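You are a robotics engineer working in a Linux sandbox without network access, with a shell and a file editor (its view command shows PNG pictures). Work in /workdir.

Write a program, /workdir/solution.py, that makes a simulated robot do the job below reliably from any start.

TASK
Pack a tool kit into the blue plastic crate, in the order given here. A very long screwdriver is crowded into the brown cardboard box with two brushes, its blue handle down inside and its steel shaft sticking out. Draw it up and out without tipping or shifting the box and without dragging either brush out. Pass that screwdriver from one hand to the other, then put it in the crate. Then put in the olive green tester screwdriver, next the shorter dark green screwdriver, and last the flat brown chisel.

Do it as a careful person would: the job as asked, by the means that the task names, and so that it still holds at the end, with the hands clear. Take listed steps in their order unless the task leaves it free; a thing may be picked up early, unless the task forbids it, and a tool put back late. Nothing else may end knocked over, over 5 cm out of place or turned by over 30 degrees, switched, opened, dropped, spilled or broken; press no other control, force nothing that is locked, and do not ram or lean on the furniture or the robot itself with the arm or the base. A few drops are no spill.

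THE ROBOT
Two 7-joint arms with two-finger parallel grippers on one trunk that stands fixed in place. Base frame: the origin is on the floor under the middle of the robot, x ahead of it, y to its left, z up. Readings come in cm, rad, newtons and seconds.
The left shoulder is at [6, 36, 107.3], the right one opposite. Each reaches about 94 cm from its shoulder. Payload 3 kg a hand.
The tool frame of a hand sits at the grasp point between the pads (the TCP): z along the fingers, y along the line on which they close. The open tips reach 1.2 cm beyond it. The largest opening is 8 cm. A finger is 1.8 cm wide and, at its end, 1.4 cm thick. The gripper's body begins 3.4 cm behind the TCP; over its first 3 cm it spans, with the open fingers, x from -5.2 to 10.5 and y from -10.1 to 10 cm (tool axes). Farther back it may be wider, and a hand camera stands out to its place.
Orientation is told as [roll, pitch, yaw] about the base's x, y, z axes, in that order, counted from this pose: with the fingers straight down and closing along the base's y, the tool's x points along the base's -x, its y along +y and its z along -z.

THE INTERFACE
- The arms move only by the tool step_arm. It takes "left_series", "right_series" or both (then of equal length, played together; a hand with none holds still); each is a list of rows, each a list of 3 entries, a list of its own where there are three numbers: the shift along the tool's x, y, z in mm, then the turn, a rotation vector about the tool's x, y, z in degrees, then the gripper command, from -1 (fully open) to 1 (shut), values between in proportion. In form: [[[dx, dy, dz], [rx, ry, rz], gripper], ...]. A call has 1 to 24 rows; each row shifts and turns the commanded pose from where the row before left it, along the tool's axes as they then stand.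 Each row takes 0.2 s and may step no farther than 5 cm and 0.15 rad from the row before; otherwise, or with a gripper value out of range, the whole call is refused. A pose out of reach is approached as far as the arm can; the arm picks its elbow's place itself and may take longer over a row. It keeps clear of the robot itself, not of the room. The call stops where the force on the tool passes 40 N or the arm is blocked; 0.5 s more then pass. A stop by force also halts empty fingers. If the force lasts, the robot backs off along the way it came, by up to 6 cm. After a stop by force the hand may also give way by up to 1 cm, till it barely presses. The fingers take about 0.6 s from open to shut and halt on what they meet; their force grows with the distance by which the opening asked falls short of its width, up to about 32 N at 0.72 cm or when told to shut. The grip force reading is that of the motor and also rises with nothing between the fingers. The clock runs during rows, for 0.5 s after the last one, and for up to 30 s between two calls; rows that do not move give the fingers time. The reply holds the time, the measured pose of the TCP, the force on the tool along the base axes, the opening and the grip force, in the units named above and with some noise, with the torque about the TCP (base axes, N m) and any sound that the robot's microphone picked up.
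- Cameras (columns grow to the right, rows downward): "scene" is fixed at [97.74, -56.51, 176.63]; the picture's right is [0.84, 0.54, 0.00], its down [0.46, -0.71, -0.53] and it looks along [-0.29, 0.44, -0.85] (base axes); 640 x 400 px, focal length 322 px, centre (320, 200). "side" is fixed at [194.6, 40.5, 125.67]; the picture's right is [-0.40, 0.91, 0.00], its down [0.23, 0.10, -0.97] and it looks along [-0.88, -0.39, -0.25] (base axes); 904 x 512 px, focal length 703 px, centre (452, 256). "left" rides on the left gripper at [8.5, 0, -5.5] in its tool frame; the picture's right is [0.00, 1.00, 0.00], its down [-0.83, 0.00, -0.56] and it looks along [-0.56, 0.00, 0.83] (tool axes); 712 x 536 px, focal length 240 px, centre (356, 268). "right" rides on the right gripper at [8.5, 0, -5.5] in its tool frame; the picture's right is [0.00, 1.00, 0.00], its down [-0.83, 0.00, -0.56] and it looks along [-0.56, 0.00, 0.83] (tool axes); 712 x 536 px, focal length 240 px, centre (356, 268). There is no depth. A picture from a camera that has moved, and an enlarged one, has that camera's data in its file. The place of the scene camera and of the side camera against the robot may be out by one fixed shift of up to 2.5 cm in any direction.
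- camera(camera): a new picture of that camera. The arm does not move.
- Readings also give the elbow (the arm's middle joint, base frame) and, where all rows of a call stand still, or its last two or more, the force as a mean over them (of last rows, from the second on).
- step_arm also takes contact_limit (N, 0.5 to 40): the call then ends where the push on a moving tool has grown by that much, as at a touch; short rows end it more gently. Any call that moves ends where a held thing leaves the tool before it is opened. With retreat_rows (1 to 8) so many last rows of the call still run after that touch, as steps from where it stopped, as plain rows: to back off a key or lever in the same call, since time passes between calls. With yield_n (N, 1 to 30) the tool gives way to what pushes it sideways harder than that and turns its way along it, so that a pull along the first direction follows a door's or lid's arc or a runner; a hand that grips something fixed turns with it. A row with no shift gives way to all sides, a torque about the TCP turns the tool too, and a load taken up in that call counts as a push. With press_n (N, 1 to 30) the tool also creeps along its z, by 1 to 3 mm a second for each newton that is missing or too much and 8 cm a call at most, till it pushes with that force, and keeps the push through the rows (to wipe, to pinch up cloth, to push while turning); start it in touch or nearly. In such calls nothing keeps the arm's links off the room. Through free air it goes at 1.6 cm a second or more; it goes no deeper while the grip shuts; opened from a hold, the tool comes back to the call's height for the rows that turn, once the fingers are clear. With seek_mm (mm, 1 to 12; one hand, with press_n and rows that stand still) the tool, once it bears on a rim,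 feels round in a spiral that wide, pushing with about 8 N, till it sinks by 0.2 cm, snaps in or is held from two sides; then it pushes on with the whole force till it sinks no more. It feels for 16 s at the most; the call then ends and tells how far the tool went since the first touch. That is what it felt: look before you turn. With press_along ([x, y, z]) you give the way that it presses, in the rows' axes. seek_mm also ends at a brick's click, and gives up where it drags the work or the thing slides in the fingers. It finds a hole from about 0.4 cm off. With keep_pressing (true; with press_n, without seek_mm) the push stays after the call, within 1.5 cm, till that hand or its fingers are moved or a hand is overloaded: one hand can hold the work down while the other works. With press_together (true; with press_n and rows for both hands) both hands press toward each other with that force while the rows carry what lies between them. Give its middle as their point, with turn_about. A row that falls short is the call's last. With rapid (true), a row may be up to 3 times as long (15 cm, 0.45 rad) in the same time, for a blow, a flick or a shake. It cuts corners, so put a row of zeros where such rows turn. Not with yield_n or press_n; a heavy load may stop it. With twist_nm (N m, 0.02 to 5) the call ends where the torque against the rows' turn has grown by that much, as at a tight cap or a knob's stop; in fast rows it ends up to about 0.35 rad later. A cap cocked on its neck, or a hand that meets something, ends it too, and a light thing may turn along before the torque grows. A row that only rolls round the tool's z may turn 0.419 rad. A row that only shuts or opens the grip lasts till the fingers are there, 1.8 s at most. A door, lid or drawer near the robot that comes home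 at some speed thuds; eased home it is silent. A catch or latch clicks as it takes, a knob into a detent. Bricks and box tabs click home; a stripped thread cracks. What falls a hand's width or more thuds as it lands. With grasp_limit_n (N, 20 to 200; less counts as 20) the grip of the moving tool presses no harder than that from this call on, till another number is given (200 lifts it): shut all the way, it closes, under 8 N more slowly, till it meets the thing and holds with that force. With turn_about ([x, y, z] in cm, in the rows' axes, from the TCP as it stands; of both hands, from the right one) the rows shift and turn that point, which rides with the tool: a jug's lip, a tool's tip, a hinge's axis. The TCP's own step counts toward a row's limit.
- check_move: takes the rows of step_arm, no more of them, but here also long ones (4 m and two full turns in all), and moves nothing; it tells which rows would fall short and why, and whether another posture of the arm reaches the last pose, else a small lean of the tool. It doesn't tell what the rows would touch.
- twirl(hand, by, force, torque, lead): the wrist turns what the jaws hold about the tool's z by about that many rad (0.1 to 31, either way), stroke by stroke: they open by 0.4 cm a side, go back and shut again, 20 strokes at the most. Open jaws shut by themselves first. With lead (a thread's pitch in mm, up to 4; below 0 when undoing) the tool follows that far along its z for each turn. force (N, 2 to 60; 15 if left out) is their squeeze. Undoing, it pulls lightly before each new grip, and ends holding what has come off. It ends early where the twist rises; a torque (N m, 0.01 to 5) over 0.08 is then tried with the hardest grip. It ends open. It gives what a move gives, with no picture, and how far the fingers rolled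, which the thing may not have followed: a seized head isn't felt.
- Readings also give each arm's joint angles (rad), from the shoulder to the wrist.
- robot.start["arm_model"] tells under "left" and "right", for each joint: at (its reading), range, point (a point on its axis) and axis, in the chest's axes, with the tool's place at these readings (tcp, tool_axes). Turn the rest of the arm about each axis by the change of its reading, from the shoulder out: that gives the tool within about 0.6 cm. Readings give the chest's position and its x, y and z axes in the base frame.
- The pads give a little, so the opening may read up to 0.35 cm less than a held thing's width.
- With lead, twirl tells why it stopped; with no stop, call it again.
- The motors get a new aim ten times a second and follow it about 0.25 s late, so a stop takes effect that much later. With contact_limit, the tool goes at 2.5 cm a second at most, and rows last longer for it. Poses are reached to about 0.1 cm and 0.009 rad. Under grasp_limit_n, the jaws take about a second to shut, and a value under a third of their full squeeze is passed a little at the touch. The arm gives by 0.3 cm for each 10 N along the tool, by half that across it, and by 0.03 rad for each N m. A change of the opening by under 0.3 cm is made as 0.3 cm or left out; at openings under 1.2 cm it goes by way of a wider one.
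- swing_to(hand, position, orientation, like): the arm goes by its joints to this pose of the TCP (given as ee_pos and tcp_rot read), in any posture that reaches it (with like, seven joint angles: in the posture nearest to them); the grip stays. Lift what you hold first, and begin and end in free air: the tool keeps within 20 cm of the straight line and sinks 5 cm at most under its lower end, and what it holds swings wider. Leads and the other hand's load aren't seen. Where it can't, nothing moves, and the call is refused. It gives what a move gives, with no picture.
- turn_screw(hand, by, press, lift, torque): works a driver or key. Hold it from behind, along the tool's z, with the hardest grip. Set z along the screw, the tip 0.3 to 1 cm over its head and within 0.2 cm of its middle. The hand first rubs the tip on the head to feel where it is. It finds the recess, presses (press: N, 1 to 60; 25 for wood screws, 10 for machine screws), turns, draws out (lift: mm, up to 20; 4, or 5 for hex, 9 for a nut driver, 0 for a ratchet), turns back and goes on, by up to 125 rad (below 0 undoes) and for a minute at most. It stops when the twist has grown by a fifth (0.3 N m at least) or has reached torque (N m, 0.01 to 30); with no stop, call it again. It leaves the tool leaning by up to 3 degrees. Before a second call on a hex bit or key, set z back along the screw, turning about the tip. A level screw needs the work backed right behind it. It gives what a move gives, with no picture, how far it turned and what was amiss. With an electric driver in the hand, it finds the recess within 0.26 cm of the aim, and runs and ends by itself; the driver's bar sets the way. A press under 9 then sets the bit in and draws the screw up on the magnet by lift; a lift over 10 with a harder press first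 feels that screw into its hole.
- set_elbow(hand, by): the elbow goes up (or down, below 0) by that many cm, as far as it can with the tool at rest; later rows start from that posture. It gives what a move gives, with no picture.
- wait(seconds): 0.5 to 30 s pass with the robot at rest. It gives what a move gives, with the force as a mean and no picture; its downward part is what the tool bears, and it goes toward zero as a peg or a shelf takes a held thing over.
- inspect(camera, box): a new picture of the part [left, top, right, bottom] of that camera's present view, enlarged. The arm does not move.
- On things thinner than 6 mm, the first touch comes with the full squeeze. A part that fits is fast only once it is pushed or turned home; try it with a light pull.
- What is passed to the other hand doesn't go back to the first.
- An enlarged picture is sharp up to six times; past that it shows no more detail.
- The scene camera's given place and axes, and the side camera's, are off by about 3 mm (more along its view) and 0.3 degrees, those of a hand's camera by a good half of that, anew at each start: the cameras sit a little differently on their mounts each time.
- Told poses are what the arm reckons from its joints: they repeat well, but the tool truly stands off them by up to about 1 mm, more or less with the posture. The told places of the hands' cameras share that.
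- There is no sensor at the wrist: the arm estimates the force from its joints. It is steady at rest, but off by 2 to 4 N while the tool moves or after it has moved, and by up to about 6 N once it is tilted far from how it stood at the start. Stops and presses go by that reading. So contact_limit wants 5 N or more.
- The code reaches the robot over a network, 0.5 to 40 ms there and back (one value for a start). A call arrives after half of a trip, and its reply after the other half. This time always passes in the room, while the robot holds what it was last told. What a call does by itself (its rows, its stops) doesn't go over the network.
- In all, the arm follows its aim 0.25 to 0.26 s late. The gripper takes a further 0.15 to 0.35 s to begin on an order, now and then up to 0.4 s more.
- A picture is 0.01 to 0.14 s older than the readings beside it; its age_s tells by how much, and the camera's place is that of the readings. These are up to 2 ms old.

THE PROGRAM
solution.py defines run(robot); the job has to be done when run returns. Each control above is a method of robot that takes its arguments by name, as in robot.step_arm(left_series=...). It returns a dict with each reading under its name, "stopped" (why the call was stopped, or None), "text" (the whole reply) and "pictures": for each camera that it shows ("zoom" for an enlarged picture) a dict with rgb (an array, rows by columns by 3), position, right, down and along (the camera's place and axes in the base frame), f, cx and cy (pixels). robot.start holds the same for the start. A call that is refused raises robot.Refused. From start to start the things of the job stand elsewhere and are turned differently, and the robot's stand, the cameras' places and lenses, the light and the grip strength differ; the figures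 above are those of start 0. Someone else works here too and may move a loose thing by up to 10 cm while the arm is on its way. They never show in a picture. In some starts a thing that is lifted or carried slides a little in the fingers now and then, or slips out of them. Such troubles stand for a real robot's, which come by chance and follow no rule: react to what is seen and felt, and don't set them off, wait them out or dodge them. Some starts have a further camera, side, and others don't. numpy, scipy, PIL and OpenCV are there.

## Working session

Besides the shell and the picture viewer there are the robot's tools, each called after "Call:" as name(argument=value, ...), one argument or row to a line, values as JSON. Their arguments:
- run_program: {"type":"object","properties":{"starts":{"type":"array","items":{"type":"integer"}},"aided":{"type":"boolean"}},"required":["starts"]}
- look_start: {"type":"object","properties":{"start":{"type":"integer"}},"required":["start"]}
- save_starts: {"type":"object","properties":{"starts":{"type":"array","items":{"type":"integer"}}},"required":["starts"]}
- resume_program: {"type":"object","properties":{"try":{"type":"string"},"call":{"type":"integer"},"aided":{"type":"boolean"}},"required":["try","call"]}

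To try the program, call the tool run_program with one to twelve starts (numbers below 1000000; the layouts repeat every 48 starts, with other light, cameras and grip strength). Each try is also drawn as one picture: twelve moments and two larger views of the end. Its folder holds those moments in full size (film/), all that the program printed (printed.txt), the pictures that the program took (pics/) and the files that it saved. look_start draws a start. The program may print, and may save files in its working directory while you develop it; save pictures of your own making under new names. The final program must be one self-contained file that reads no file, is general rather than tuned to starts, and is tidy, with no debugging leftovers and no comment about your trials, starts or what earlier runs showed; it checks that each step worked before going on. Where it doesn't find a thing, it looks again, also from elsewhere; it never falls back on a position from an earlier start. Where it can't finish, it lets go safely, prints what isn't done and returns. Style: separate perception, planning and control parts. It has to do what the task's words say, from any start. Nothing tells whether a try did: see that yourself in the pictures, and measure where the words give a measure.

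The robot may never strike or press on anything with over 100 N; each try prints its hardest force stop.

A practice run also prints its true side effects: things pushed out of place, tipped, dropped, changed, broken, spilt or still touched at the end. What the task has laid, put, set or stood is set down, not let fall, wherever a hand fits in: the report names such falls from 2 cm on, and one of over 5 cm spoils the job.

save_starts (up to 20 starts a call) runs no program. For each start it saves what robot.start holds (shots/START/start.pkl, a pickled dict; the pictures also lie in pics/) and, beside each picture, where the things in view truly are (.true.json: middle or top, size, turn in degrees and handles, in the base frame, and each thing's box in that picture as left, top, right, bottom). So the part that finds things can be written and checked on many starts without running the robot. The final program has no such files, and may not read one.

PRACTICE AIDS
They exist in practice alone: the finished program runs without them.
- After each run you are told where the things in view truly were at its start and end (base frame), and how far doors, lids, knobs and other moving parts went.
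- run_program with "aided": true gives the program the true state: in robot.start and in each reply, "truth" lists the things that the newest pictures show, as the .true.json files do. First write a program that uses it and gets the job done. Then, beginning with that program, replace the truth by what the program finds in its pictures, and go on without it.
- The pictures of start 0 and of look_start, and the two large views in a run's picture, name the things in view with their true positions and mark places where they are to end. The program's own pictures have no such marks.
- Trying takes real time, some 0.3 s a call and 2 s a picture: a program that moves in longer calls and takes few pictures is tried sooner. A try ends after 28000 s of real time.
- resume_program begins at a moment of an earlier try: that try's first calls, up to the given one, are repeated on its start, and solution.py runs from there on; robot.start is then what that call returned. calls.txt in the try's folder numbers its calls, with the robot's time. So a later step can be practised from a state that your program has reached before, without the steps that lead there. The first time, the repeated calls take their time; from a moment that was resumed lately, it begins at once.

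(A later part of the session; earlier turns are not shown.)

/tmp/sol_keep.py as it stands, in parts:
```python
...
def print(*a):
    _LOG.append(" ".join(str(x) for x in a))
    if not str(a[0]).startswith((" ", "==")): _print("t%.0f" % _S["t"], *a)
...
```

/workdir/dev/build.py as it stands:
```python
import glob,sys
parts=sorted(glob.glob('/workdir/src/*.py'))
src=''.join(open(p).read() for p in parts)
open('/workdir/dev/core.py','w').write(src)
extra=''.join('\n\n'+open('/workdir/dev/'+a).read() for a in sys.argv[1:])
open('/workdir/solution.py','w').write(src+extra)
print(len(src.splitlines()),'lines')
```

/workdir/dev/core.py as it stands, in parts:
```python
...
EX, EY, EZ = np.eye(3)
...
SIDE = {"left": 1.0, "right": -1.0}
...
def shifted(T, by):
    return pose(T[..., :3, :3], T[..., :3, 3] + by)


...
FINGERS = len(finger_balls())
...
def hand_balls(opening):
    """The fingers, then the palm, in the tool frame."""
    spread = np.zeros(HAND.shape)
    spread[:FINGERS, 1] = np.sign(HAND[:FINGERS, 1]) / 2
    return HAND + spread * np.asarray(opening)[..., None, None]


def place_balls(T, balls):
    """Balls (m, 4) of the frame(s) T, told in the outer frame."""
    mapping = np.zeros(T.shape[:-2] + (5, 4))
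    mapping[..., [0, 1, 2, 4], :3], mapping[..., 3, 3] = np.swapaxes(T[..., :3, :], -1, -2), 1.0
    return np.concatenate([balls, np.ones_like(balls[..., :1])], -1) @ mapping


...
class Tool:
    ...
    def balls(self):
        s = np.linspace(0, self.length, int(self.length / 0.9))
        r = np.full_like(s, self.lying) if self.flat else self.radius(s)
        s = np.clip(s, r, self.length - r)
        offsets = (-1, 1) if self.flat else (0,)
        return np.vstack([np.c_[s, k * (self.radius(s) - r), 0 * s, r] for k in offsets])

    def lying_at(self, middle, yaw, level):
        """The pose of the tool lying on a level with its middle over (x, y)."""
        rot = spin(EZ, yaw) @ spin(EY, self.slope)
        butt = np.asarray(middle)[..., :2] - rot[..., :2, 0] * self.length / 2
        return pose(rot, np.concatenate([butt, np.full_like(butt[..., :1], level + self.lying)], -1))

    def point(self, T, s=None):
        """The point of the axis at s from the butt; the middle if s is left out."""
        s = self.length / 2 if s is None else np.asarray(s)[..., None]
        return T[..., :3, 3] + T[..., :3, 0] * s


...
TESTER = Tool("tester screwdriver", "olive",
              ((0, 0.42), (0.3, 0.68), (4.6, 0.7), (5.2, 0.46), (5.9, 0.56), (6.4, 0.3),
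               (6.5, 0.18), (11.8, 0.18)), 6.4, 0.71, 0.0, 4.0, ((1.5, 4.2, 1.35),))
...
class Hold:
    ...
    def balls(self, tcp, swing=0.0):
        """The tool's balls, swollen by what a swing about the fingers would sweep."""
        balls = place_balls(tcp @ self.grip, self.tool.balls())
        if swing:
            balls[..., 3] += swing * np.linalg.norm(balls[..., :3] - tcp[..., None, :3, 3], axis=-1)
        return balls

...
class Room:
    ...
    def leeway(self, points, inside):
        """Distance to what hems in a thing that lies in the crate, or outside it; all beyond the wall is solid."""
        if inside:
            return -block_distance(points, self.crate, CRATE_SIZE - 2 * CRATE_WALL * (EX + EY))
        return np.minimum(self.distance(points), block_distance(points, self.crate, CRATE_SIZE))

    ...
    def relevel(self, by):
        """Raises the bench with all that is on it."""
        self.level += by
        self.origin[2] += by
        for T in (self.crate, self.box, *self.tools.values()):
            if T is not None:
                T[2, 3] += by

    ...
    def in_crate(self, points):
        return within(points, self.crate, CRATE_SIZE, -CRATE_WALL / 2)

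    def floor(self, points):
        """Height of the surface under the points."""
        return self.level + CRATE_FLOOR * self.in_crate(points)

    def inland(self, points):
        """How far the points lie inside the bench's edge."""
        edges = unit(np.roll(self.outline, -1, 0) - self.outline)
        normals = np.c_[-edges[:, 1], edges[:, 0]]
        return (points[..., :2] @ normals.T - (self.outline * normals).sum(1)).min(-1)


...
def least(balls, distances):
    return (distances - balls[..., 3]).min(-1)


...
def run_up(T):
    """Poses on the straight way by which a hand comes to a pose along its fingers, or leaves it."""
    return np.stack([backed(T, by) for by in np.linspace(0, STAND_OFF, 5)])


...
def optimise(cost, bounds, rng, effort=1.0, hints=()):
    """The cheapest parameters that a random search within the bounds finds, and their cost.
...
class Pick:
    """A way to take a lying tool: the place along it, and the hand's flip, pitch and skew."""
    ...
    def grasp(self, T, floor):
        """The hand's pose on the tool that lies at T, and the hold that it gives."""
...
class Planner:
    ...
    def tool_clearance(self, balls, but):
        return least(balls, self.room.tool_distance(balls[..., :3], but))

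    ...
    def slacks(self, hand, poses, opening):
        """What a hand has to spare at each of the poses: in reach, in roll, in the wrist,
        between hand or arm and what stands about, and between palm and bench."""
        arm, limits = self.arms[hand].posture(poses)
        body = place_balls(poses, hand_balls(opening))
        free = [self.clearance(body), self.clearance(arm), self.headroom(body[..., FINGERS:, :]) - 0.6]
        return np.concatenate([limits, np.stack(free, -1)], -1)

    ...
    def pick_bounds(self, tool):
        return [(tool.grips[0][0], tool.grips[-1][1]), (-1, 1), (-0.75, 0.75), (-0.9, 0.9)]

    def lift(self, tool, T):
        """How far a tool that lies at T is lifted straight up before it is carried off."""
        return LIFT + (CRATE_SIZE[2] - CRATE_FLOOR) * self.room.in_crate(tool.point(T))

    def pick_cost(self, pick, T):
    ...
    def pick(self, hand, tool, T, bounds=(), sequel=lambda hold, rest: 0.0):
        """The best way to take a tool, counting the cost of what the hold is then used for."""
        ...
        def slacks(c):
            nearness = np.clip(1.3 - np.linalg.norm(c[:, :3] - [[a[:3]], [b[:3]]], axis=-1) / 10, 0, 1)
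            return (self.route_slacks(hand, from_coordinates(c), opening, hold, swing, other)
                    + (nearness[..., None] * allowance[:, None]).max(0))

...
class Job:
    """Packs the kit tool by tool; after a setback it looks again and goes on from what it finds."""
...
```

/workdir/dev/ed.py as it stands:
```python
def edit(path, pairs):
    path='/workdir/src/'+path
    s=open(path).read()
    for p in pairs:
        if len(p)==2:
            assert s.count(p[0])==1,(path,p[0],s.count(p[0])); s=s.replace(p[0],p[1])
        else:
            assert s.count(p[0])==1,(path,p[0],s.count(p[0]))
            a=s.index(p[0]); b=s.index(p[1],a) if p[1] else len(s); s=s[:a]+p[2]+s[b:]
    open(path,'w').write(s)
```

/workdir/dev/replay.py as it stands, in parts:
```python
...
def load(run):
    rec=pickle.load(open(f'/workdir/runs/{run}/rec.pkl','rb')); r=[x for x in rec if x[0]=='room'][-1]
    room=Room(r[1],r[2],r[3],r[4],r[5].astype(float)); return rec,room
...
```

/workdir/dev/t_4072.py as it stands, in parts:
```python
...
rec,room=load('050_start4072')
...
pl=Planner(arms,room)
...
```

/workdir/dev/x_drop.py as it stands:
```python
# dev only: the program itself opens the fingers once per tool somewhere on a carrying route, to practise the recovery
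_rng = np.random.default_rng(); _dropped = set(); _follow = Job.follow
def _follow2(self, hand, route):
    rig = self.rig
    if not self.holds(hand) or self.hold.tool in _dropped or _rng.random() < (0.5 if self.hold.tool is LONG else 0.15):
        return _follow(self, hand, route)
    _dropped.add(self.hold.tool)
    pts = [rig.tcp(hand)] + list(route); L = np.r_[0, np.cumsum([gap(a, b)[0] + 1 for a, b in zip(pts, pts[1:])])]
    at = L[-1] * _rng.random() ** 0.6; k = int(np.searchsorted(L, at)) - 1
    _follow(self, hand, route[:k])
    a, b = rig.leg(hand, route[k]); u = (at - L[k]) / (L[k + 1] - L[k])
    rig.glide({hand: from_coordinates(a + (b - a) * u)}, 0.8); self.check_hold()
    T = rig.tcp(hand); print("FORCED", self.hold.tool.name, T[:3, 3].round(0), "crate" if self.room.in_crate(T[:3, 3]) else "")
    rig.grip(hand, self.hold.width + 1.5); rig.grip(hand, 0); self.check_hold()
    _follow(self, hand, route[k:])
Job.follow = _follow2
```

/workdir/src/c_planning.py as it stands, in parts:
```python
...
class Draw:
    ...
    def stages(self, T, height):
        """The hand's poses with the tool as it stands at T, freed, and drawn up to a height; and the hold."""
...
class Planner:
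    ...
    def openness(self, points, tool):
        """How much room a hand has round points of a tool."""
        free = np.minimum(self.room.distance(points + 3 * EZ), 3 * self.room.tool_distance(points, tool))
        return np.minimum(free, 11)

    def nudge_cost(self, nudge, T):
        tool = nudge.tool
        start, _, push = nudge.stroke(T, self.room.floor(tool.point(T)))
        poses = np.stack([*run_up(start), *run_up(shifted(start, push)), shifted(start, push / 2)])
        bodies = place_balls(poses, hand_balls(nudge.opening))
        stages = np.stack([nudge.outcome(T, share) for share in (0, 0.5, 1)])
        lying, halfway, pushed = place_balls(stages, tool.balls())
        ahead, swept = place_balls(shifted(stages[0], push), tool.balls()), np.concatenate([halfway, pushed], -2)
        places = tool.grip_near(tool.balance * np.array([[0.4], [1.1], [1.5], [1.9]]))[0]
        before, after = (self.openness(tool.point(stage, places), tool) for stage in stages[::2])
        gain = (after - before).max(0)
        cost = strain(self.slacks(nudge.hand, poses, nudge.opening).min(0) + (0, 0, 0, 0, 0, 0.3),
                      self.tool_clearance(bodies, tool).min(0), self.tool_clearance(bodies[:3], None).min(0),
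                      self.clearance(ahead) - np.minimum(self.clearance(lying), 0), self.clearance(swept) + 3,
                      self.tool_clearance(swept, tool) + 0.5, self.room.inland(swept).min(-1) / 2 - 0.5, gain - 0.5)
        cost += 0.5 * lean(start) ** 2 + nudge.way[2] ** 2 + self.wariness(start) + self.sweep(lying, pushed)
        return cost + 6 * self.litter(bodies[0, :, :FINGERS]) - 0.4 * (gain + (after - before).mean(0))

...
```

```bash
cd /workdir && cat > dev/t_4072b.py <<'EOF'
from t_4072 import *
print(room.outline)
def pterms(pick,T):
    self=pl; tool=pick.tool
    tcp, hold = pick.grasp(T, room.floor(tool.point(T)))
    poses = np.stack([*run_up(tcp), *(shifted(tcp, z * EZ) for z in np.arange(self.lift(tool, T), 0, -5))])
    closing = place_balls(tcp, hand_balls(np.linspace(pick.opening, hold.width, 3))[..., :FINGERS, :])
    squared = hold.balls(tcp)
    before, after = (least(balls, room.leeway(balls[..., :3], room.in_crate(tool.point(T)))) for balls in (place_balls(T, tool.balls()), squared))
    return np.column_stack([self.slacks(pick.hand, poses, pick.opening).min(0), 10 * (after - min(before, 0) + 0.7), self.tool_clearance(closing, tool).min(0)])[0], before, after
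for mid,yaw in (((52.9,23.0),125),((52.3,23.0),125),((51.9,23.05),136),((51.0,23.0),150),((51.7,21.9),143),((52.26,25.37),118)):
    T=TESTER.lying_at(mid,np.radians(yaw),room.level); room.tools[TESTER]=T
    for hand in SIDE:
        way,price=optimise(lambda p: pl.pick_cost(Pick(hand,TESTER,p),T)[0],pl.pick_bounds(TESTER),pl.rng,2)
        print(mid,yaw,hand,way,'%.1f'%price,*pterms(Pick(hand,TESTER,way[:,None]),T))
EOF
dev/py dev/t_4072b.py; python3 -c "
import json,glob
for f in glob.glob('/workdir/shots/40/pics/*scene.true.json'): 
    d=json.load(open(f)); print([(t['name'],t.get('centre') or t.get('top'),t.get('size')) for t in (d if isinstance(d,list) else d['things'])])"
```

```text
3 75.04515803961678
[[124. -39.]
 [ 95.  42.]
 [ 54.  52.]
 [ 48.  52.]
 [ 47.  40.]
 [ 47. -77.]
 [ 48. -80.]
 [ 79. -80.]
 [119. -49.]
 [124. -44.]]
(52.9, 23.0) 125 left [ 3.1  -0.97  0.04  0.71] 136.4 [ 1.74  4.11  0.25 -1.8   1.12  3.64  1.3   8.56] 0.48172004699707033 [-0.57]
(52.9, 23.0) 125 right [3.26 0.99 0.47 0.67] 119.2 [ 6.99  2.28  2.63 -0.12  7.05  0.25  0.97  8.9 ] 0.48172004699707033 [-0.6]
(52.3, 23.0) 125 left [ 4.2  -0.01  0.01  0.64] 131.4 [ 1.56  3.31  0.35 -1.25  1.55  3.41  3.67  8.52] 1.0817185211181641 [-0.33]
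(52.3, 23.0) 125 right [3.37 0.15 0.42 0.66] 12.8 [7.   2.65 2.92 0.26 7.   0.71 6.62 9.17] 1.0817185211181641 [-0.04]
(51.9, 23.05) 136 left [ 4.19 -0.24 -0.    0.44] 124.7 [ 1.62  3.25  0.52 -1.23  1.46  3.28  5.26  8.69] 0.684961395263672 [-0.17]
(51.9, 23.05) 136 right [4.2  0.66 0.37 0.45] 7.2 [7.2  3.11 3.38 0.58 6.84 1.19 5.13 9.09] 0.684961395263672 [-0.19]
(51.0, 23.0) 150 left [4.2  0.19 0.01 0.16] 117.0 [ 1.37 20.    0.27 -0.82  2.    4.1  12.24  9.15] 0.7839356231689454 [0.52]
(51.0, 23.0) 150 right [4.2  0.65 0.33 0.2 ] 2.3 [ 7.25  3.49  3.67  0.95  6.73  1.64 11.75  9.53] 0.7839356231689454 [0.47]
(51.7, 21.9) 143 left [ 4.14 -0.73 -0.    0.33] 122.2 [ 1.71  3.47  0.6  -1.23  1.45  3.27  5.93  9.71] 0.4486485290527344 [-0.11]
(51.7, 21.9) 143 right [4.2  0.93 0.37 0.33] 4.6 [ 6.99  3.06  3.18  0.63  6.87  1.21  5.75 10.05] 0.4486485290527344 [-0.12]
(52.26, 25.37) 118 left [ 3.59 -0.54  0.01  0.76] 133.5 [ 1.45  2.96  0.25 -1.29  1.53  3.43  8.82  6.87] 1.6977978515625 [0.18]
(52.26, 25.37) 118 right [2.48 0.2  0.44 0.78] 13.5 [ 7.28  2.61  3.12  0.25  7.14  0.55 13.99  7.77] 1.6977978515625 [0.7]
[('screwdriver', [76.7, -20.6, 76.1], [36.8, 3.1, 3.1]), ('resale crate', [77.0, 28.0, 76.2], [36.2, 26.2]), ('tester screwdriver', [54.3, 23.3, 75.7], [11.8, 1.4, 1.4]), ('screwdriver', [67.1, -1.1, 75.8], [10.2, 1.5, 1.5]), ('cold chisel', [61.7, -9.3, 75.5], [10.2, 2.2, 1.1]), ('box', [87.1, 4.1, 82.5], [17.0, 13.0, 15.0]), ('hand brush', [93.2, 4.4, 89.4], [28.4, 3.6, 7.8]), ('wire brush', [92.1, -0.1, 86.1], [26.6, 3.0, 4.0])]
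```

View /workdir/runs/050_start4072/film.png

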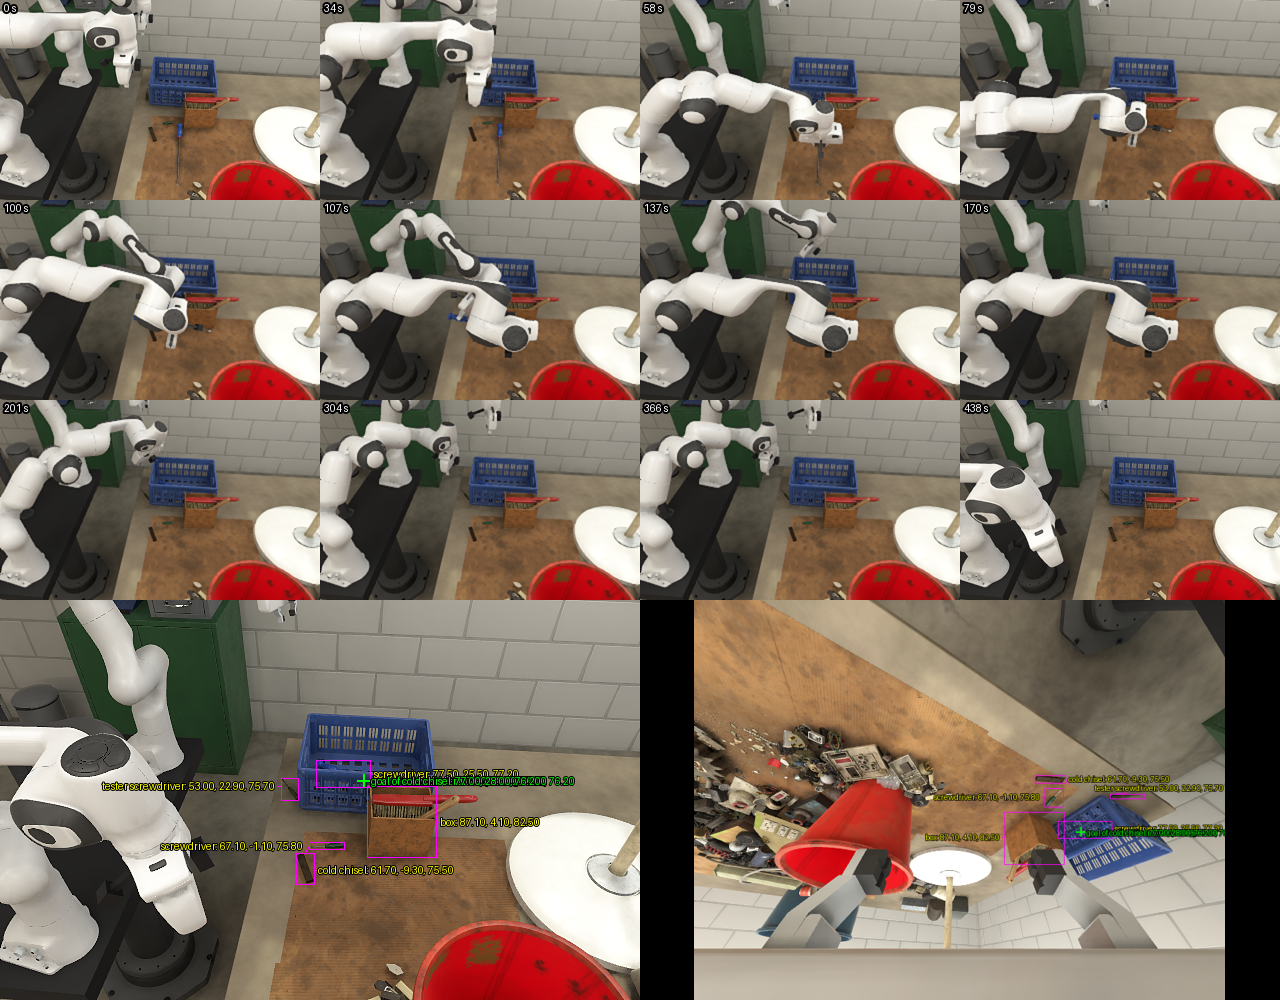

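```bash
cd /workdir && cat > /tmp/e2.py <<'EOF'
from ed import edit
edit('c_planning.py', [("""        before, after = (self.openness(tool.point(stage, places), tool) for stage in stages[::2])
        gain = (after - before).max(0)
""", """        grips = np.stack([tool.point(stage, places) for stage in stages])
        before, after = self.openness(grips[::2], tool)
        gain, on_bench = (after - before).max(0), self.room.inland(grips[1:]).min((0, 1))
"""), ("""                      self.tool_clearance(swept, tool) + 0.5, self.room.inland(swept).min(-1) / 2 - 0.5, gain - 0.5)
""", """                      self.tool_clearance(swept, tool) + 0.5, on_bench / 2 - 1, gain - 0.5)
""")])
EOF
dev/py /tmp/e2.py && python3 dev/build.py x_log.py && sed -i 's|self.room.inland(swept).min(-1) / 2 - 0.5, gain|self.room.inland(np.stack([tool.point(s, places) for s in stages[1:]])).min((0,1)) / 2 - 1, gain|' dev/t_4072.py && dev/py dev/t_4072.py
```

```text
2538 lines
3 75.04515803961678
== (54.3, 23.2) 95 awk 135.15578192893003
left [-0.42 -0.03  0.6   6.06  2.13  0.9  -0.4 ] 4.8 [ 2.34 26.31  0.8   0.28 10.11  0.98  9.38  0.77  4.42  4.11  5.66  1.97  1.24] [54.12 25.81] 74 134.4
left [ 0.   -0.49  0.14  5.23  2.1   0.9  -0.39] 116.1 [ 2.38 26.28  0.56 -0.88  8.44  0.94 10.25  0.91  7.5   2.77  7.72  0.86  3.45] [53.42 20.73] 51 False
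left [ 3.18 -0.16  0.6   4.55 -1.61 -0.2   0.4 ] 124.8 [ 1.73  7.04  0.43 -1.77  1.78  2.45  5.28  0.67  5.73  6.08 11.39  0.87  3.2 ] [50.28 20.22] 106 False
left [ 7.08 -1.    0.4   3.52 -1.5  -0.14  0.34] 126.4 [ 1.3   8.01  0.56 -1.84  1.63  2.79  4.75  0.76  5.42  4.51 11.26  1.84  1.26] [51.75 21.73] 123 False
left [13.99  1.   -0.11  3.52 -1.34 -0.17  0.38] 119.0 [ 1.21  7.    0.39  0.12  3.14  2.58  5.61  0.94  1.58  4.32  9.16  2.76 -0.64] [54.39 21.1 ] 96 False
right [-1.68  0.4   0.42  7.   -1.75 -0.54 -0.4 ] 3.0 [6.87 2.91 3.43 0.74 7.89 1.11 9.63 0.58 4.02 4.49 5.55 2.06 1.06] [54.07 26.75] 77 135.3
right [ 2.56 -0.75  0.6   5.44 -1.81 -0.54 -0.27] 114.5 [ 6.06  1.73  2.62 -0.84  6.57  0.79  7.09  0.68  6.42  6.75 10.6   0.67  3.83] [50.6  19.76] 86 False
right [ 6.96 -0.19  0.59  6.09 -1.72 -0.57 -0.4 ] 105.6 [ 4.86  2.47  3.82  0.07  7.64  0.84  4.29  0.73  6.96  4.59 13.19  1.22  2.5 ] [50.22 19.7 ] 136 False
right [11.76 -0.07 -0.14  6.98 -1.82 -0.54 -0.26] 2.5 [ 2.91  2.4   4.73  0.3   7.67  0.79  3.54  0.85  9.4   4.49 11.21  1.35  2.25] [50.61 24.97] 130 3.3
right [13.4   0.32 -0.6   7.   -1.49 -0.51 -0.39] 109.8 [ 2.99  4.98  3.54  1.37  9.41  1.44  5.89  0.85  4.02  4.08 10.39  2.57 -0.21] [53.61 19.83] 109 False
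== (52.9, 23.0) 125 awk 119.21996842036873
left [-3.54  0.93  0.12  6.84  1.65  0.9  -0.39] 117.6 [ 2.52 26.27  0.86 -1.05  8.39  0.94  9.04  0.84  3.83  4.84 12.1   1.23  2.12] [50.61 26.34] 120 False
left [ 2.95 -0.77  0.13  3.14  1.03  0.19 -0.4 ] 123.8 [ 1.83 13.46  0.51 -1.67  1.79  2.45  5.06  0.8   3.46  4.58 14.3   1.24  1.88] [50.42 20.77] 129 False
left [ 6.98 -0.53  0.49  3.94 -1.87 -0.19  0.31] 108.7 [ 1.16  6.08  0.32  0.13  3.7   2.91  7.66  0.73  2.67  3.01 14.29  2.01  0.35] [51.48 19.93] 155 False
left [11.78 -0.17 -0.08  6.83  1.89  0.75 -0.38] 2.2 [ 0.74 25.79  1.62  0.68  6.77  1.49  9.29  0.82  7.15  3.74 13.8   0.87  2.63] [49.15 22.34] 160 0.2
left [11.8  -0.32 -0.47  3.81  2.07  0.81 -0.24] 3.2 [ 0.84 24.88  1.52  0.59  7.35  1.43  9.4   0.71  5.14  3.88 13.32  1.45  1.48] [50.53 23.84] 144 2.2
right [-2.38  1.   -0.49  7.    0.54  0.86  0.17] 114.2 [ 6.96 24.08  1.89 -0.5  11.1   0.89  6.94  0.28  1.11  3.8  11.42  1.67  1.05] [50.94 25.7 ] 145 False
right [ 2.95 -0.43  0.45  3.39  0.64  0.9   0.3 ] 109.2 [ 6.17 23.05  2.67 -0.2  11.45  0.84  5.71  0.9   2.56  4.24 14.27  1.58  1.21] [51.1  19.93] 129 False
right [ 7.08 -0.29  0.19  6.75  0.34  0.66  0.  ] 0.2 [ 6.38 24.33  2.87  1.52 11.86  1.85  6.16  1.01  5.78  3.66 14.81  0.7   2.97] [48.71 18.96] 173 0.2
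right [11.8  -0.43 -0.13  6.99  0.24  0.4   0.  ] -0.6 [ 6.98 23.57  4.51  2.58 10.78  3.43  6.22  1.05  7.48  3.85 13.74  0.73  2.92] [48.86 22.62] 160 0.2
right [11.8  -0.13 -0.3   6.29  0.29  0.5   0.04] -0.5 [ 4.63 23.42  4.93  2.96 11.7   3.    6.42  1.    7.31  4.03 13.54  0.75  2.87] [48.94 23.54] 157 0.3
```

```bash
cd /workdir && sed -i 's|on_bench / 2 - 1, gain|on_bench / 2 - 1.5, gain|' src/c_planning.py && sed -i 's|/ 2 - 1, gain|/ 2 - 1.5, gain|' dev/t_4072.py && python3 dev/build.py x_log.py && dev/py dev/t_4072.py | grep -v False; cat dev/x_only.py; cat dev/x_force.py
```

```text
2538 lines
3 75.04515803961678
== (54.3, 23.2) 95 awk 135.15578192893003
left [-0.79 -0.03  0.6   5.66  2.14  0.9  -0.4 ] 4.9 [ 2.41 26.3   0.9   0.3  10.09  0.99  9.34  0.77  4.27  4.21  5.8   1.53  1.12] [54.15 25.66] 75 134.9
right [-1.68  0.4   0.42  7.   -1.75 -0.54 -0.4 ] 3.1 [6.87 2.91 3.43 0.74 7.89 1.11 9.63 0.58 4.02 4.49 5.55 1.56 1.06] [54.07 26.75] 77 135.3
right [11.8  -0.29 -0.13  7.   -1.77 -0.55 -0.29] 2.9 [ 2.58  2.68  4.65  0.29  7.87  0.76  3.7   0.86  9.43  4.49 11.24  0.85  2.25] [50.61 24.84] 130 3.3
== (52.9, 23.0) 125 awk 119.21996842036873
left [11.78 -0.32  0.06  6.48  2.03  0.79 -0.28] 2.7 [ 0.99 25.3   1.53  0.71  7.21  1.66  9.33  0.8   6.25  3.43 13.89  0.75  1.87] [49.92 21.63] 158 0.6
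left [11.8  -0.24 -0.46  3.5  -1.84 -0.08  0.4 ] 3.5 [ 0.43  7.49  1.3   0.91  3.25  2.53  7.03  0.74  4.83  3.82 13.32  1.05  1.27] [50.75 23.73] 143 2.7
right [ 7.08 -0.3  -0.08  4.22 -2.4  -0.43 -0.25] 0.8 [ 7.21  2.71  4.43  1.47  7.72  1.89  5.69  0.95  4.9   3.71 14.06  0.64  2.09] [49.69 21.45] 160 0.4
right [11.8  -0.86  0.01  6.47  0.2   0.37  0.  ] 0.2 [ 6.6  23.66  4.58  2.37 10.37  3.61  6.06  1.08  6.48  3.53 13.82  0.65  2.07] [49.73 21.92] 158 0.5
right [11.8  -0.06 -0.2   5.69  0.38  0.61  0.08] 0.3 [ 3.53 23.17  4.66  3.3  13.11  2.44  6.91  1.01  6.51  3.79 13.55  0.58  2.21] [49.63 23.03] 155 0.7
_pack = Job.pack
def _only(self, tool):
    if tool is TESTER:
        self.room.relevel(75.0 - self.room.level); _pack(self, tool)
Job.pack = _only
MOST_STEPS = 14
# dev only: push the crate with the robot before packing; let go of small tools over the crate once
_pack = Job.pack
def _shove_crate(self):
    rig, room = self.rig, self.room
    C = room.crate.copy(); way = C[:3, 1] * np.sign(C[1, 1])
    if abs(C[1, 0]) > abs(C[1, 1]): way, half = C[:3, 0] * np.sign(C[1, 0]), 20
    else: half = 15
    side = np.cross(way, EZ); side *= -np.sign(side[0])
    p = C[:3, 3] - way * (half + 2.5) + side * 4 + EZ * 15.2
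    yaw = wrap(2 * np.arctan2(way[1], way[0]) + np.pi) / 2
    self.park("right"); rig.grip("left", 0.5)
    self.travel("left", hand_pose(p + EZ * 9, yaw)); rig.glide({"left": hand_pose(p, yaw)})
    rig.glide({"left": hand_pose(p + way * 7, yaw)}, 0.2); rig.glide({"left": hand_pose(p + way * 5 + EZ * 14, yaw)}); rig.grip("left", 8)
    self.park("left")
def _pack2(self, tool):
    if tool is LONG: _shove_crate(self)
    _pack(self, tool)
Job.pack = _pack2
_sd = Job.set_down; _done = set()
def _set_down(self, berth):
    h = self.hold
    if h.tool not in _done and self.room.in_crate(berth.tcp[:3, 3]):
        _done.add(h.tool); self.rig.creep(h.hand, shifted(berth.tcp, 11 * EZ))
        self.rig.grip(h.hand, 5); self.rig.grip(h.hand, 0); self.check_hold()
    return _sd(self, berth)
Job.set_down = _set_down
```

```bash
cd /workdir && cat > dev/x_only.py <<'EOF'
_pack = Job.pack
def _only(self, tool):
    if tool is TESTER:
        self.room.relevel(75.0 - self.room.level); _pack(self, tool)
    else:
        self.packed.append(tool)
Job.pack = _only
MOST_STEPS = 14
EOF
python3 dev/build.py x_only.py x_log.py
```

```text
2538 lines
```

Call:
run_program(
  starts=[4072,4120,4168,4216],
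  aided=true,
)

```text
start 4072: the program ran to its end; ended at 262 s after 92 calls; force stops 0; side effects: none; picture: runs/051_start4072/film.png
truly, at the start (base frame, cm): screwdriver middle [76.7, -20.6, 76.1], turned -90.0 degrees; resale crate top [77.0, 28.0, 76.2], turned 0.0 degrees; tester screwdriver middle [54.3, 23.3, 75.7], turned 94.0 degrees; screwdriver middle [67.1, -1.1, 75.8], turned -169.0 degrees; cold chisel middle [61.7, -9.3, 75.5], turned 112.0 degrees; box middle [87.1, 4.1, 82.5], turned -178.0 degrees; plastic crate middle [77.0, 28.0, 83.5], turned 0.0 degrees
truly, at the end (base frame, cm): screwdriver middle [76.7, -20.6, 76.1], turned -90.0 degrees; resale crate top [77.1, 28.0, 76.2], turned 0.0 degrees; tester screwdriver middle [73.6, 24.6, 76.9], turned -78.0 degrees; screwdriver middle [67.1, -1.1, 75.8], turned -169.0 degrees; cold chisel middle [61.7, -9.3, 75.5], turned 112.0 degrees; box middle [87.1, 4.1, 82.5], turned -178.0 degrees
t258 The tester screwdriver is in the crate.

start 4120: the program ran to its end; ended at 334 s after 126 calls; force stops 0; side effects: none; picture: runs/051_start4120/film.png
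truly, at the start (base frame, cm): screwdriver middle [76.7, -20.6, 76.1], turned -90.0 degrees; resale crate top [77.0, 28.0, 76.2], turned 0.0 degrees; tester screwdriver middle [54.3, 23.3, 75.7], turned 94.0 degrees; screwdriver middle [67.1, -1.1, 75.8], turned -169.0 degrees; cold chisel middle [61.7, -9.3, 75.5], turned 112.0 degrees; box middle [87.1, 4.1, 82.5], turned -178.0 degrees
truly, at the end (base frame, cm): screwdriver middle [76.7, -20.6, 76.1], turned -90.0 degrees; resale crate top [77.0, 28.0, 76.2], turned 0.0 degrees; tester screwdriver middle [72.4, 28.3, 76.9], turned -33.0 degrees; screwdriver middle [66.2, -6.4, 75.8], turned 175.0 degrees; cold chisel middle [61.7, -9.3, 75.5], turned 112.0 degrees; box middle [87.1, 4.1, 82.5], turned -178.0 degrees
t81 Setback: the tester screwdriver no longer lies by the fingers.
t243 Setback: a move was stopped: stopped in row 14 (left hand): the held thing left the tool; the commanded pose is now the measured one.
t280 Setback: the left hand lost what it held.
t330 The tester screwdriver is in the crate.

start 4168: the program ran to its end; ended at 259 s after 90 calls; force stops 0; side effects: none; picture: runs/051_start4168/film.png
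truly, at the start (base frame, cm): screwdriver middle [76.7, -20.6, 76.1], turned -90.0 degrees; resale crate top [77.0, 28.0, 76.2], turned 0.0 degrees; tester screwdriver middle [54.3, 23.3, 75.7], turned 94.0 degrees; screwdriver middle [67.1, -1.1, 75.8], turned -169.0 degrees; cold chisel middle [61.7, -9.3, 75.5], turned 112.0 degrees; box middle [87.1, 4.1, 82.5], turned -178.0 degrees; hand brush middle [93.2, 4.4, 89.4], turned -178.0 degrees; wire brush middle [92.1, -0.1, 86.1], turned -180.0 degrees
truly, at the end (base frame, cm): screwdriver middle [76.7, -20.6, 76.1], turned -90.0 degrees; resale crate top [77.0, 28.0, 76.2], turned 0.0 degrees; tester screwdriver middle [73.5, 24.8, 76.9], turned -76.0 degrees; screwdriver middle [67.1, -1.1, 75.8], turned -169.0 degrees; cold chisel middle [61.7, -9.3, 75.5], turned 112.0 degrees; box middle [87.1, 4.1, 82.5], turned -178.0 degrees
t255 The tester screwdriver is in the crate.

start 4216: the program ran to its end; ended at 207 s after 80 calls; force stops 0; side effects: none; picture: runs/051_start4216/film.png
truly, at the start (base frame, cm): screwdriver middle [76.7, -20.6, 76.1], turned -90.0 degrees; resale crate top [77.0, 28.0, 76.2], turned 0.0 degrees; tester screwdriver middle [54.3, 23.3, 75.7], turned 94.0 degrees; screwdriver middle [67.1, -1.1, 75.8], turned -169.0 degrees; cold chisel middle [61.7, -9.3, 75.5], turned 112.0 degrees; box middle [87.1, 4.1, 82.5], turned -178.0 degrees
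truly, at the end (base frame, cm): screwdriver middle [76.7, -20.6, 76.1], turned -90.0 degrees; resale crate top [77.2, 28.0, 76.2], turned 0.0 degrees; tester screwdriver middle [73.9, 24.4, 76.9], turned -77.0 degrees; screwdriver middle [67.1, -1.1, 75.8], turned -169.0 degrees; cold chisel middle [61.7, -9.3, 75.5], turned 112.0 degrees; box middle [87.1, 4.1, 82.5], turned -178.0 degrees
t203 The tester screwdriver is in the crate.
```

```bash
cd /workdir && for s in 4072 4120 4216; do echo "--- $s"; grep -v "^    #" runs/051_start$s/log.txt | grep -E "nudge|sight tester|again tester|Setback|last|== (push|stow|lay)" | cut -c1-200; done
```

```text
--- 4072
  sight tester screwdriver [54.31 23.18 75.77] 95 s0.63 e0.71 v1.00 | [54.9  17.74 75.77] -82 s0.35 e0.59 v1.00 true ([54.3, 23.3, 75.7], 94.0, 0) 0.1s
  plan nudge right [10.68 -0.64 -0.56  5.84 -1.8  -0.54 -0.29] 26.9s
  again tester screwdriver [54.25 23.24 75.71] 96 s0.67 e0.67 v0.79 expected [54.31 23.18 75.71] true ([54.3, 23.3, 75.7], 94.0, 0) 0.1s
  last tester screwdriver [54.4  23.26 75.78] 96 s0.51 e0.58 v0.84 expected [54.25 23.24 75.78] true ([54.3, 23.3, 75.7], 94.0, 0)
== push
  sight tester screwdriver [53.19 23.38 75.71] 114 s0.46 e0.58 v1.00 | [55.35 18.35 75.71] -68 s0.42 e0.55 v0.82 true ([53.3, 23.3, 75.7], 114.0, 23) 0.1s
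  plan nudge right [11.8  -0.86 -0.03  6.36 -2.31 -0.29 -0.11] 27.9s
  again tester screwdriver [53.35 23.19 75.71] 114 s0.66 e0.66 v0.85 expected [53.19 23.38 75.71] true ([53.3, 23.3, 75.7], 114.0, 23) 0.0s
  last tester screwdriver [53.4  23.21 75.72] 115 s0.11 e0.55 v1.00 expected [53.35 23.19 75.72] true ([53.3, 23.3, 75.7], 114.0, 23)
== push
  sight tester screwdriver [52.29 22.41 75.71] 142 s0.51 e0.62 v0.88 true ([52.3, 22.4, 75.7], 141.0, 23) 0.1s
  again tester screwdriver [52.37 22.43 75.71] 141 s0.67 e0.67 v0.79 expected [52.29 22.41 75.71] true ([52.3, 22.4, 75.7], 141.0, 23) 0.0s
  last tester screwdriver [52.3  22.43 75.75] 142 s0.00 e0.51 v1.00 expected [52.29 22.41 75.75] true ([52.3, 22.4, 75.7], 141.0, 23)
== lay_nearer
  again tester screwdriver [ 58.47 -21.58  75.75] -78 s0.75 e0.75 v1.00 expected [ 58.57 -21.48  75.75] true ([58.5, -21.6, 75.7], -78.0, 23) 0.1s
  last tester screwdriver [ 58.5  -21.48  75.75] -78 s0.21 e0.61 v1.00 expected [ 58.47 -21.58  75.75] true ([58.5, -21.6, 75.7], -78.0, 23)
== stow
  crate moved False 0.0s match 0.65 [('box', [87.1, 4.1, 82.5]), ('plastic crate', [77.1, 28.0, 83.5])]
  again tester screwdriver [73.54 24.76 76.95] -78 s0.66 e0.66 v1.00 expected [73.55 24.7  76.95] true ([73.6, 24.6, 76.9], -78.0, 23) 0.0s
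  crate moved False 0.0s match 0.65 [('box', [87.1, 4.1, 82.5]), ('plastic crate', [77.1, 28.0, 83.5])]
--- 4120
  sight tester screwdriver [54.51 23.61 75.74] 95 s0.57 e0.66 v1.00 | [54.82 18.18 75.74] -87 s0.31 e0.55 v1.00 true ([54.3, 23.3, 75.7], 94.0, 0) 0.1s
  plan nudge right [11.1  -0.68 -0.43  5.93 -1.62 -0.59 -0.33] 28.9s
  again tester screwdriver [54.35 23.21 75.71] 95 s0.71 e0.71 v0.82 expected [54.51 23.61 75.71] true ([54.3, 23.3, 75.7], 94.0, 0) 0.1s
  last tester screwdriver [55.65 23.16 75.77] 78 s0.00 e0.27 v0.90 expected [54.35 23.21 75.77] true ([51.5, 31.2, 75.7], 95.0, 23)
Setback: the tester screwdriver no longer lies by the fingers.
  plan nudge right [10.   -0.78  0.1   6.54 -1.76 -0.55 -0.34] 30.3s
  sight tester screwdriver [51.56 31.21 75.71] 96 s0.70 e0.74 v1.00 | [52.31 25.77 75.71] -80 s0.29 e0.51 v1.00 true ([51.5, 31.2, 75.7], 95.0, 23) 0.1s
  again tester screwdriver [51.56 31.21 75.71] 96 s0.70 e0.74 v1.00 | [52.31 25.77 75.71] -80 s0.29 e0.51 v1.00 | [53.46 24.81 75.71] 104 s0.00 e0.21 v0.98 expected [54.35 23.21 75.71] true ([51.5, 31
  plan nudge right [ 6.08 -0.85  0.36  2.   -1.98 -0.35 -0.03] 28.3s
  again tester screwdriver [51.28 31.19 75.71] 96 s0.74 e0.74 v1.00 expected [51.56 31.21 75.71] true ([51.5, 31.2, 75.7], 95.0, 23) 0.1s
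  last tester screwdriver [51.12 31.35 75.73] 97 s0.50 e0.62 v0.89 expected [51.56 31.21 75.73] true ([51.5, 31.2, 75.7], 95.0, 23)
== push
  sight tester screwdriver [49.19 30.31 75.71] 123 s0.56 e0.67 v1.00 | [52.08 25.7  75.71] -58 s0.31 e0.55 v1.00 true ([49.5, 30.1, 75.7], 122.0, 23) 0.1s
  again tester screwdriver [49.38 30.04 75.71] 122 s0.75 e0.75 v1.00 expected [49.19 30.31 75.71] true ([49.5, 30.1, 75.7], 122.0, 23) 0.1s
  last tester screwdriver [49.24 29.95 75.75] 123 s0.05 e0.51 v1.00 expected [49.38 30.04 75.75] true ([49.5, 30.1, 75.7], 122.0, 23)
== lay_nearer
  again tester screwdriver [ 57.93 -17.54  75.75] 122 s0.68 e0.68 v1.00 expected [ 57.68 -17.47  75.75] true ([57.7, -17.6, 75.7], 123.0, 23) 0.1s
  last tester screwdriver [ 57.88 -17.57  75.74] 123 s0.25 e0.60 v1.00 expected [ 57.93 -17.54  75.74] true ([57.7, -17.6, 75.7], 123.0, 23)
== stow
Setback: a move was stopped: stopped in row 14 (left hand): the held thing left the tool; the commanded pose is now the measured one.
  sight tester screwdriver [68.61  5.51 75.74] -42 s0.66 e0.69 v1.00 | [64.54  9.18 75.74] 138 s0.37 e0.58 v1.00 true ([68.4, 5.6, 75.7], -41.0, 67) 0.1s
  again tester screwdriver [68.57  5.52 75.74] -41 s0.72 e0.72 v0.94 expected [68.61  5.51 75.74] true ([68.4, 5.6, 75.7], -41.0, 67) 0.0s
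  last tester screwdriver [68.65  5.53 75.76] -42 s0.49 e0.79 v0.61 expected [68.57  5.52 75.76] true ([68.4, 5.6, 75.7], -41.0, 67)
== stow
  crate moved False 0.0s match 0.46 [('box', [87.1, 4.1, 82.5]), ('plastic crate', [77.0, 28.0, 83.5])]
  crate moved False 0.0s match 0.65 [('box', [87.1, 4.1, 82.5]), ('plastic crate', [77.0, 28.0, 83.5])]
Setback: the left hand lost what it held.
  sight tester screwdriver [70.76 27.91 76.96] -34 s0.54 e0.60 v1.00 | [66.31 30.97 76.96] 146 s0.43 e0.55 v1.00 true ([70.4, 27.9, 76.9], -34.0, 67) 0.1s
  again tester screwdriver [70.67 27.91 76.96] -33 s0.64 e0.64 v1.00 expected [70.76 27.91 76.96] true ([70.4, 27.9, 76.9], -34.0, 67) 0.0s
  last tester screwdriver [70.93 27.78 76.97] -34 s0.34 e0.52 v0.88 expected [70.67 27.91 76.97] true ([70.4, 27.9, 76.9], -34.0, 67)
== stow
  crate moved False 0.0s match 0.66 [('box', [87.1, 4.1, 82.5]), ('plastic crate', [77.0, 28.0, 83.5])]
  crate moved False 0.0s match 0.66 [('box', [87.1, 4.1, 82.5]), ('plastic crate', [77.0, 28.0, 83.5])]
  again tester screwdriver [72.85 28.26 76.97] -34 s0.47 e0.54 v1.00 expected [72.6  28.13 76.97] true ([72.4, 28.3, 76.9], -33.0, 67) 0.0s
  crate moved False 0.0s match 0.65 [('box', [87.1, 4.1, 82.5]), ('plastic crate', [77.0, 28.0, 83.5])]
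--- 4216
  sight tester screwdriver [54.44 23.34 75.52] 95 s0.63 e0.69 v1.00 | [54.71 17.9  75.52] -89 s0.33 e0.55 v1.00 true ([54.3, 23.3, 75.7], 94.0, 0) 0.1s
  plan nudge right [10.39 -0.82  0.47  6.84 -1.81 -0.54 -0.25] 27.7s
  again tester screwdriver [54.28 23.49 75.71] 95 s0.73 e0.73 v0.98 expected [54.44 23.34 75.71] true ([54.3, 23.3, 75.7], 94.0, 0) 0.1s
  last tester screwdriver [53.86 23.68 75.75] 98 s0.38 e0.60 v0.91 expected [54.28 23.49 75.75] true ([54.3, 23.3, 75.7], 94.0, 0)
== push
  sight tester screwdriver [52.06 22.12 75.71] 153 s0.59 e0.69 v0.88 true ([51.9, 21.7, 75.7], 153.0, 23) 0.1s
  again tester screwdriver [52.1  21.9  75.71] 154 s0.71 e0.71 v0.79 expected [52.06 22.12 75.71] true ([51.9, 21.7, 75.7], 153.0, 23) 0.0s
  last tester screwdriver [52.08 21.86 75.75] 153 s0.00 e0.39 v1.00 expected [52.1  21.9  75.75] true ([51.9, 21.7, 75.7], 153.0, 23)
== lay_nearer
  again tester screwdriver [ 57.92 -20.55  75.75] -78 s0.68 e0.68 v1.00 expected [ 57.95 -20.32  75.75] true ([57.9, -20.5, 75.7], -78.0, 23) 0.1s
  last tester screwdriver [ 57.85 -20.56  75.74] -78 s0.19 e0.54 v1.00 expected [ 57.92 -20.55  75.74] true ([57.9, -20.5, 75.7], -78.0, 23)
== stow
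  crate moved False 0.0s match 0.00 [('box', [87.1, 4.1, 82.5]), ('plastic crate', [77.2, 28.0, 83.5])]
  again tester screwdriver [74.09 24.39 76.94] -77 s0.64 e0.64 v1.00 expected [73.88 24.29 76.94] true ([73.9, 24.4, 76.9], -77.0, 23) 0.0s
  crate moved False 0.0s match 0.00 [('box', [87.1, 4.1, 82.5]), ('plastic crate', [77.2, 28.0, 83.5])]
```

```bash
cd /workdir && python3 dev/build.py x_drop.py x_log.py
```

```text
2538 lines
```

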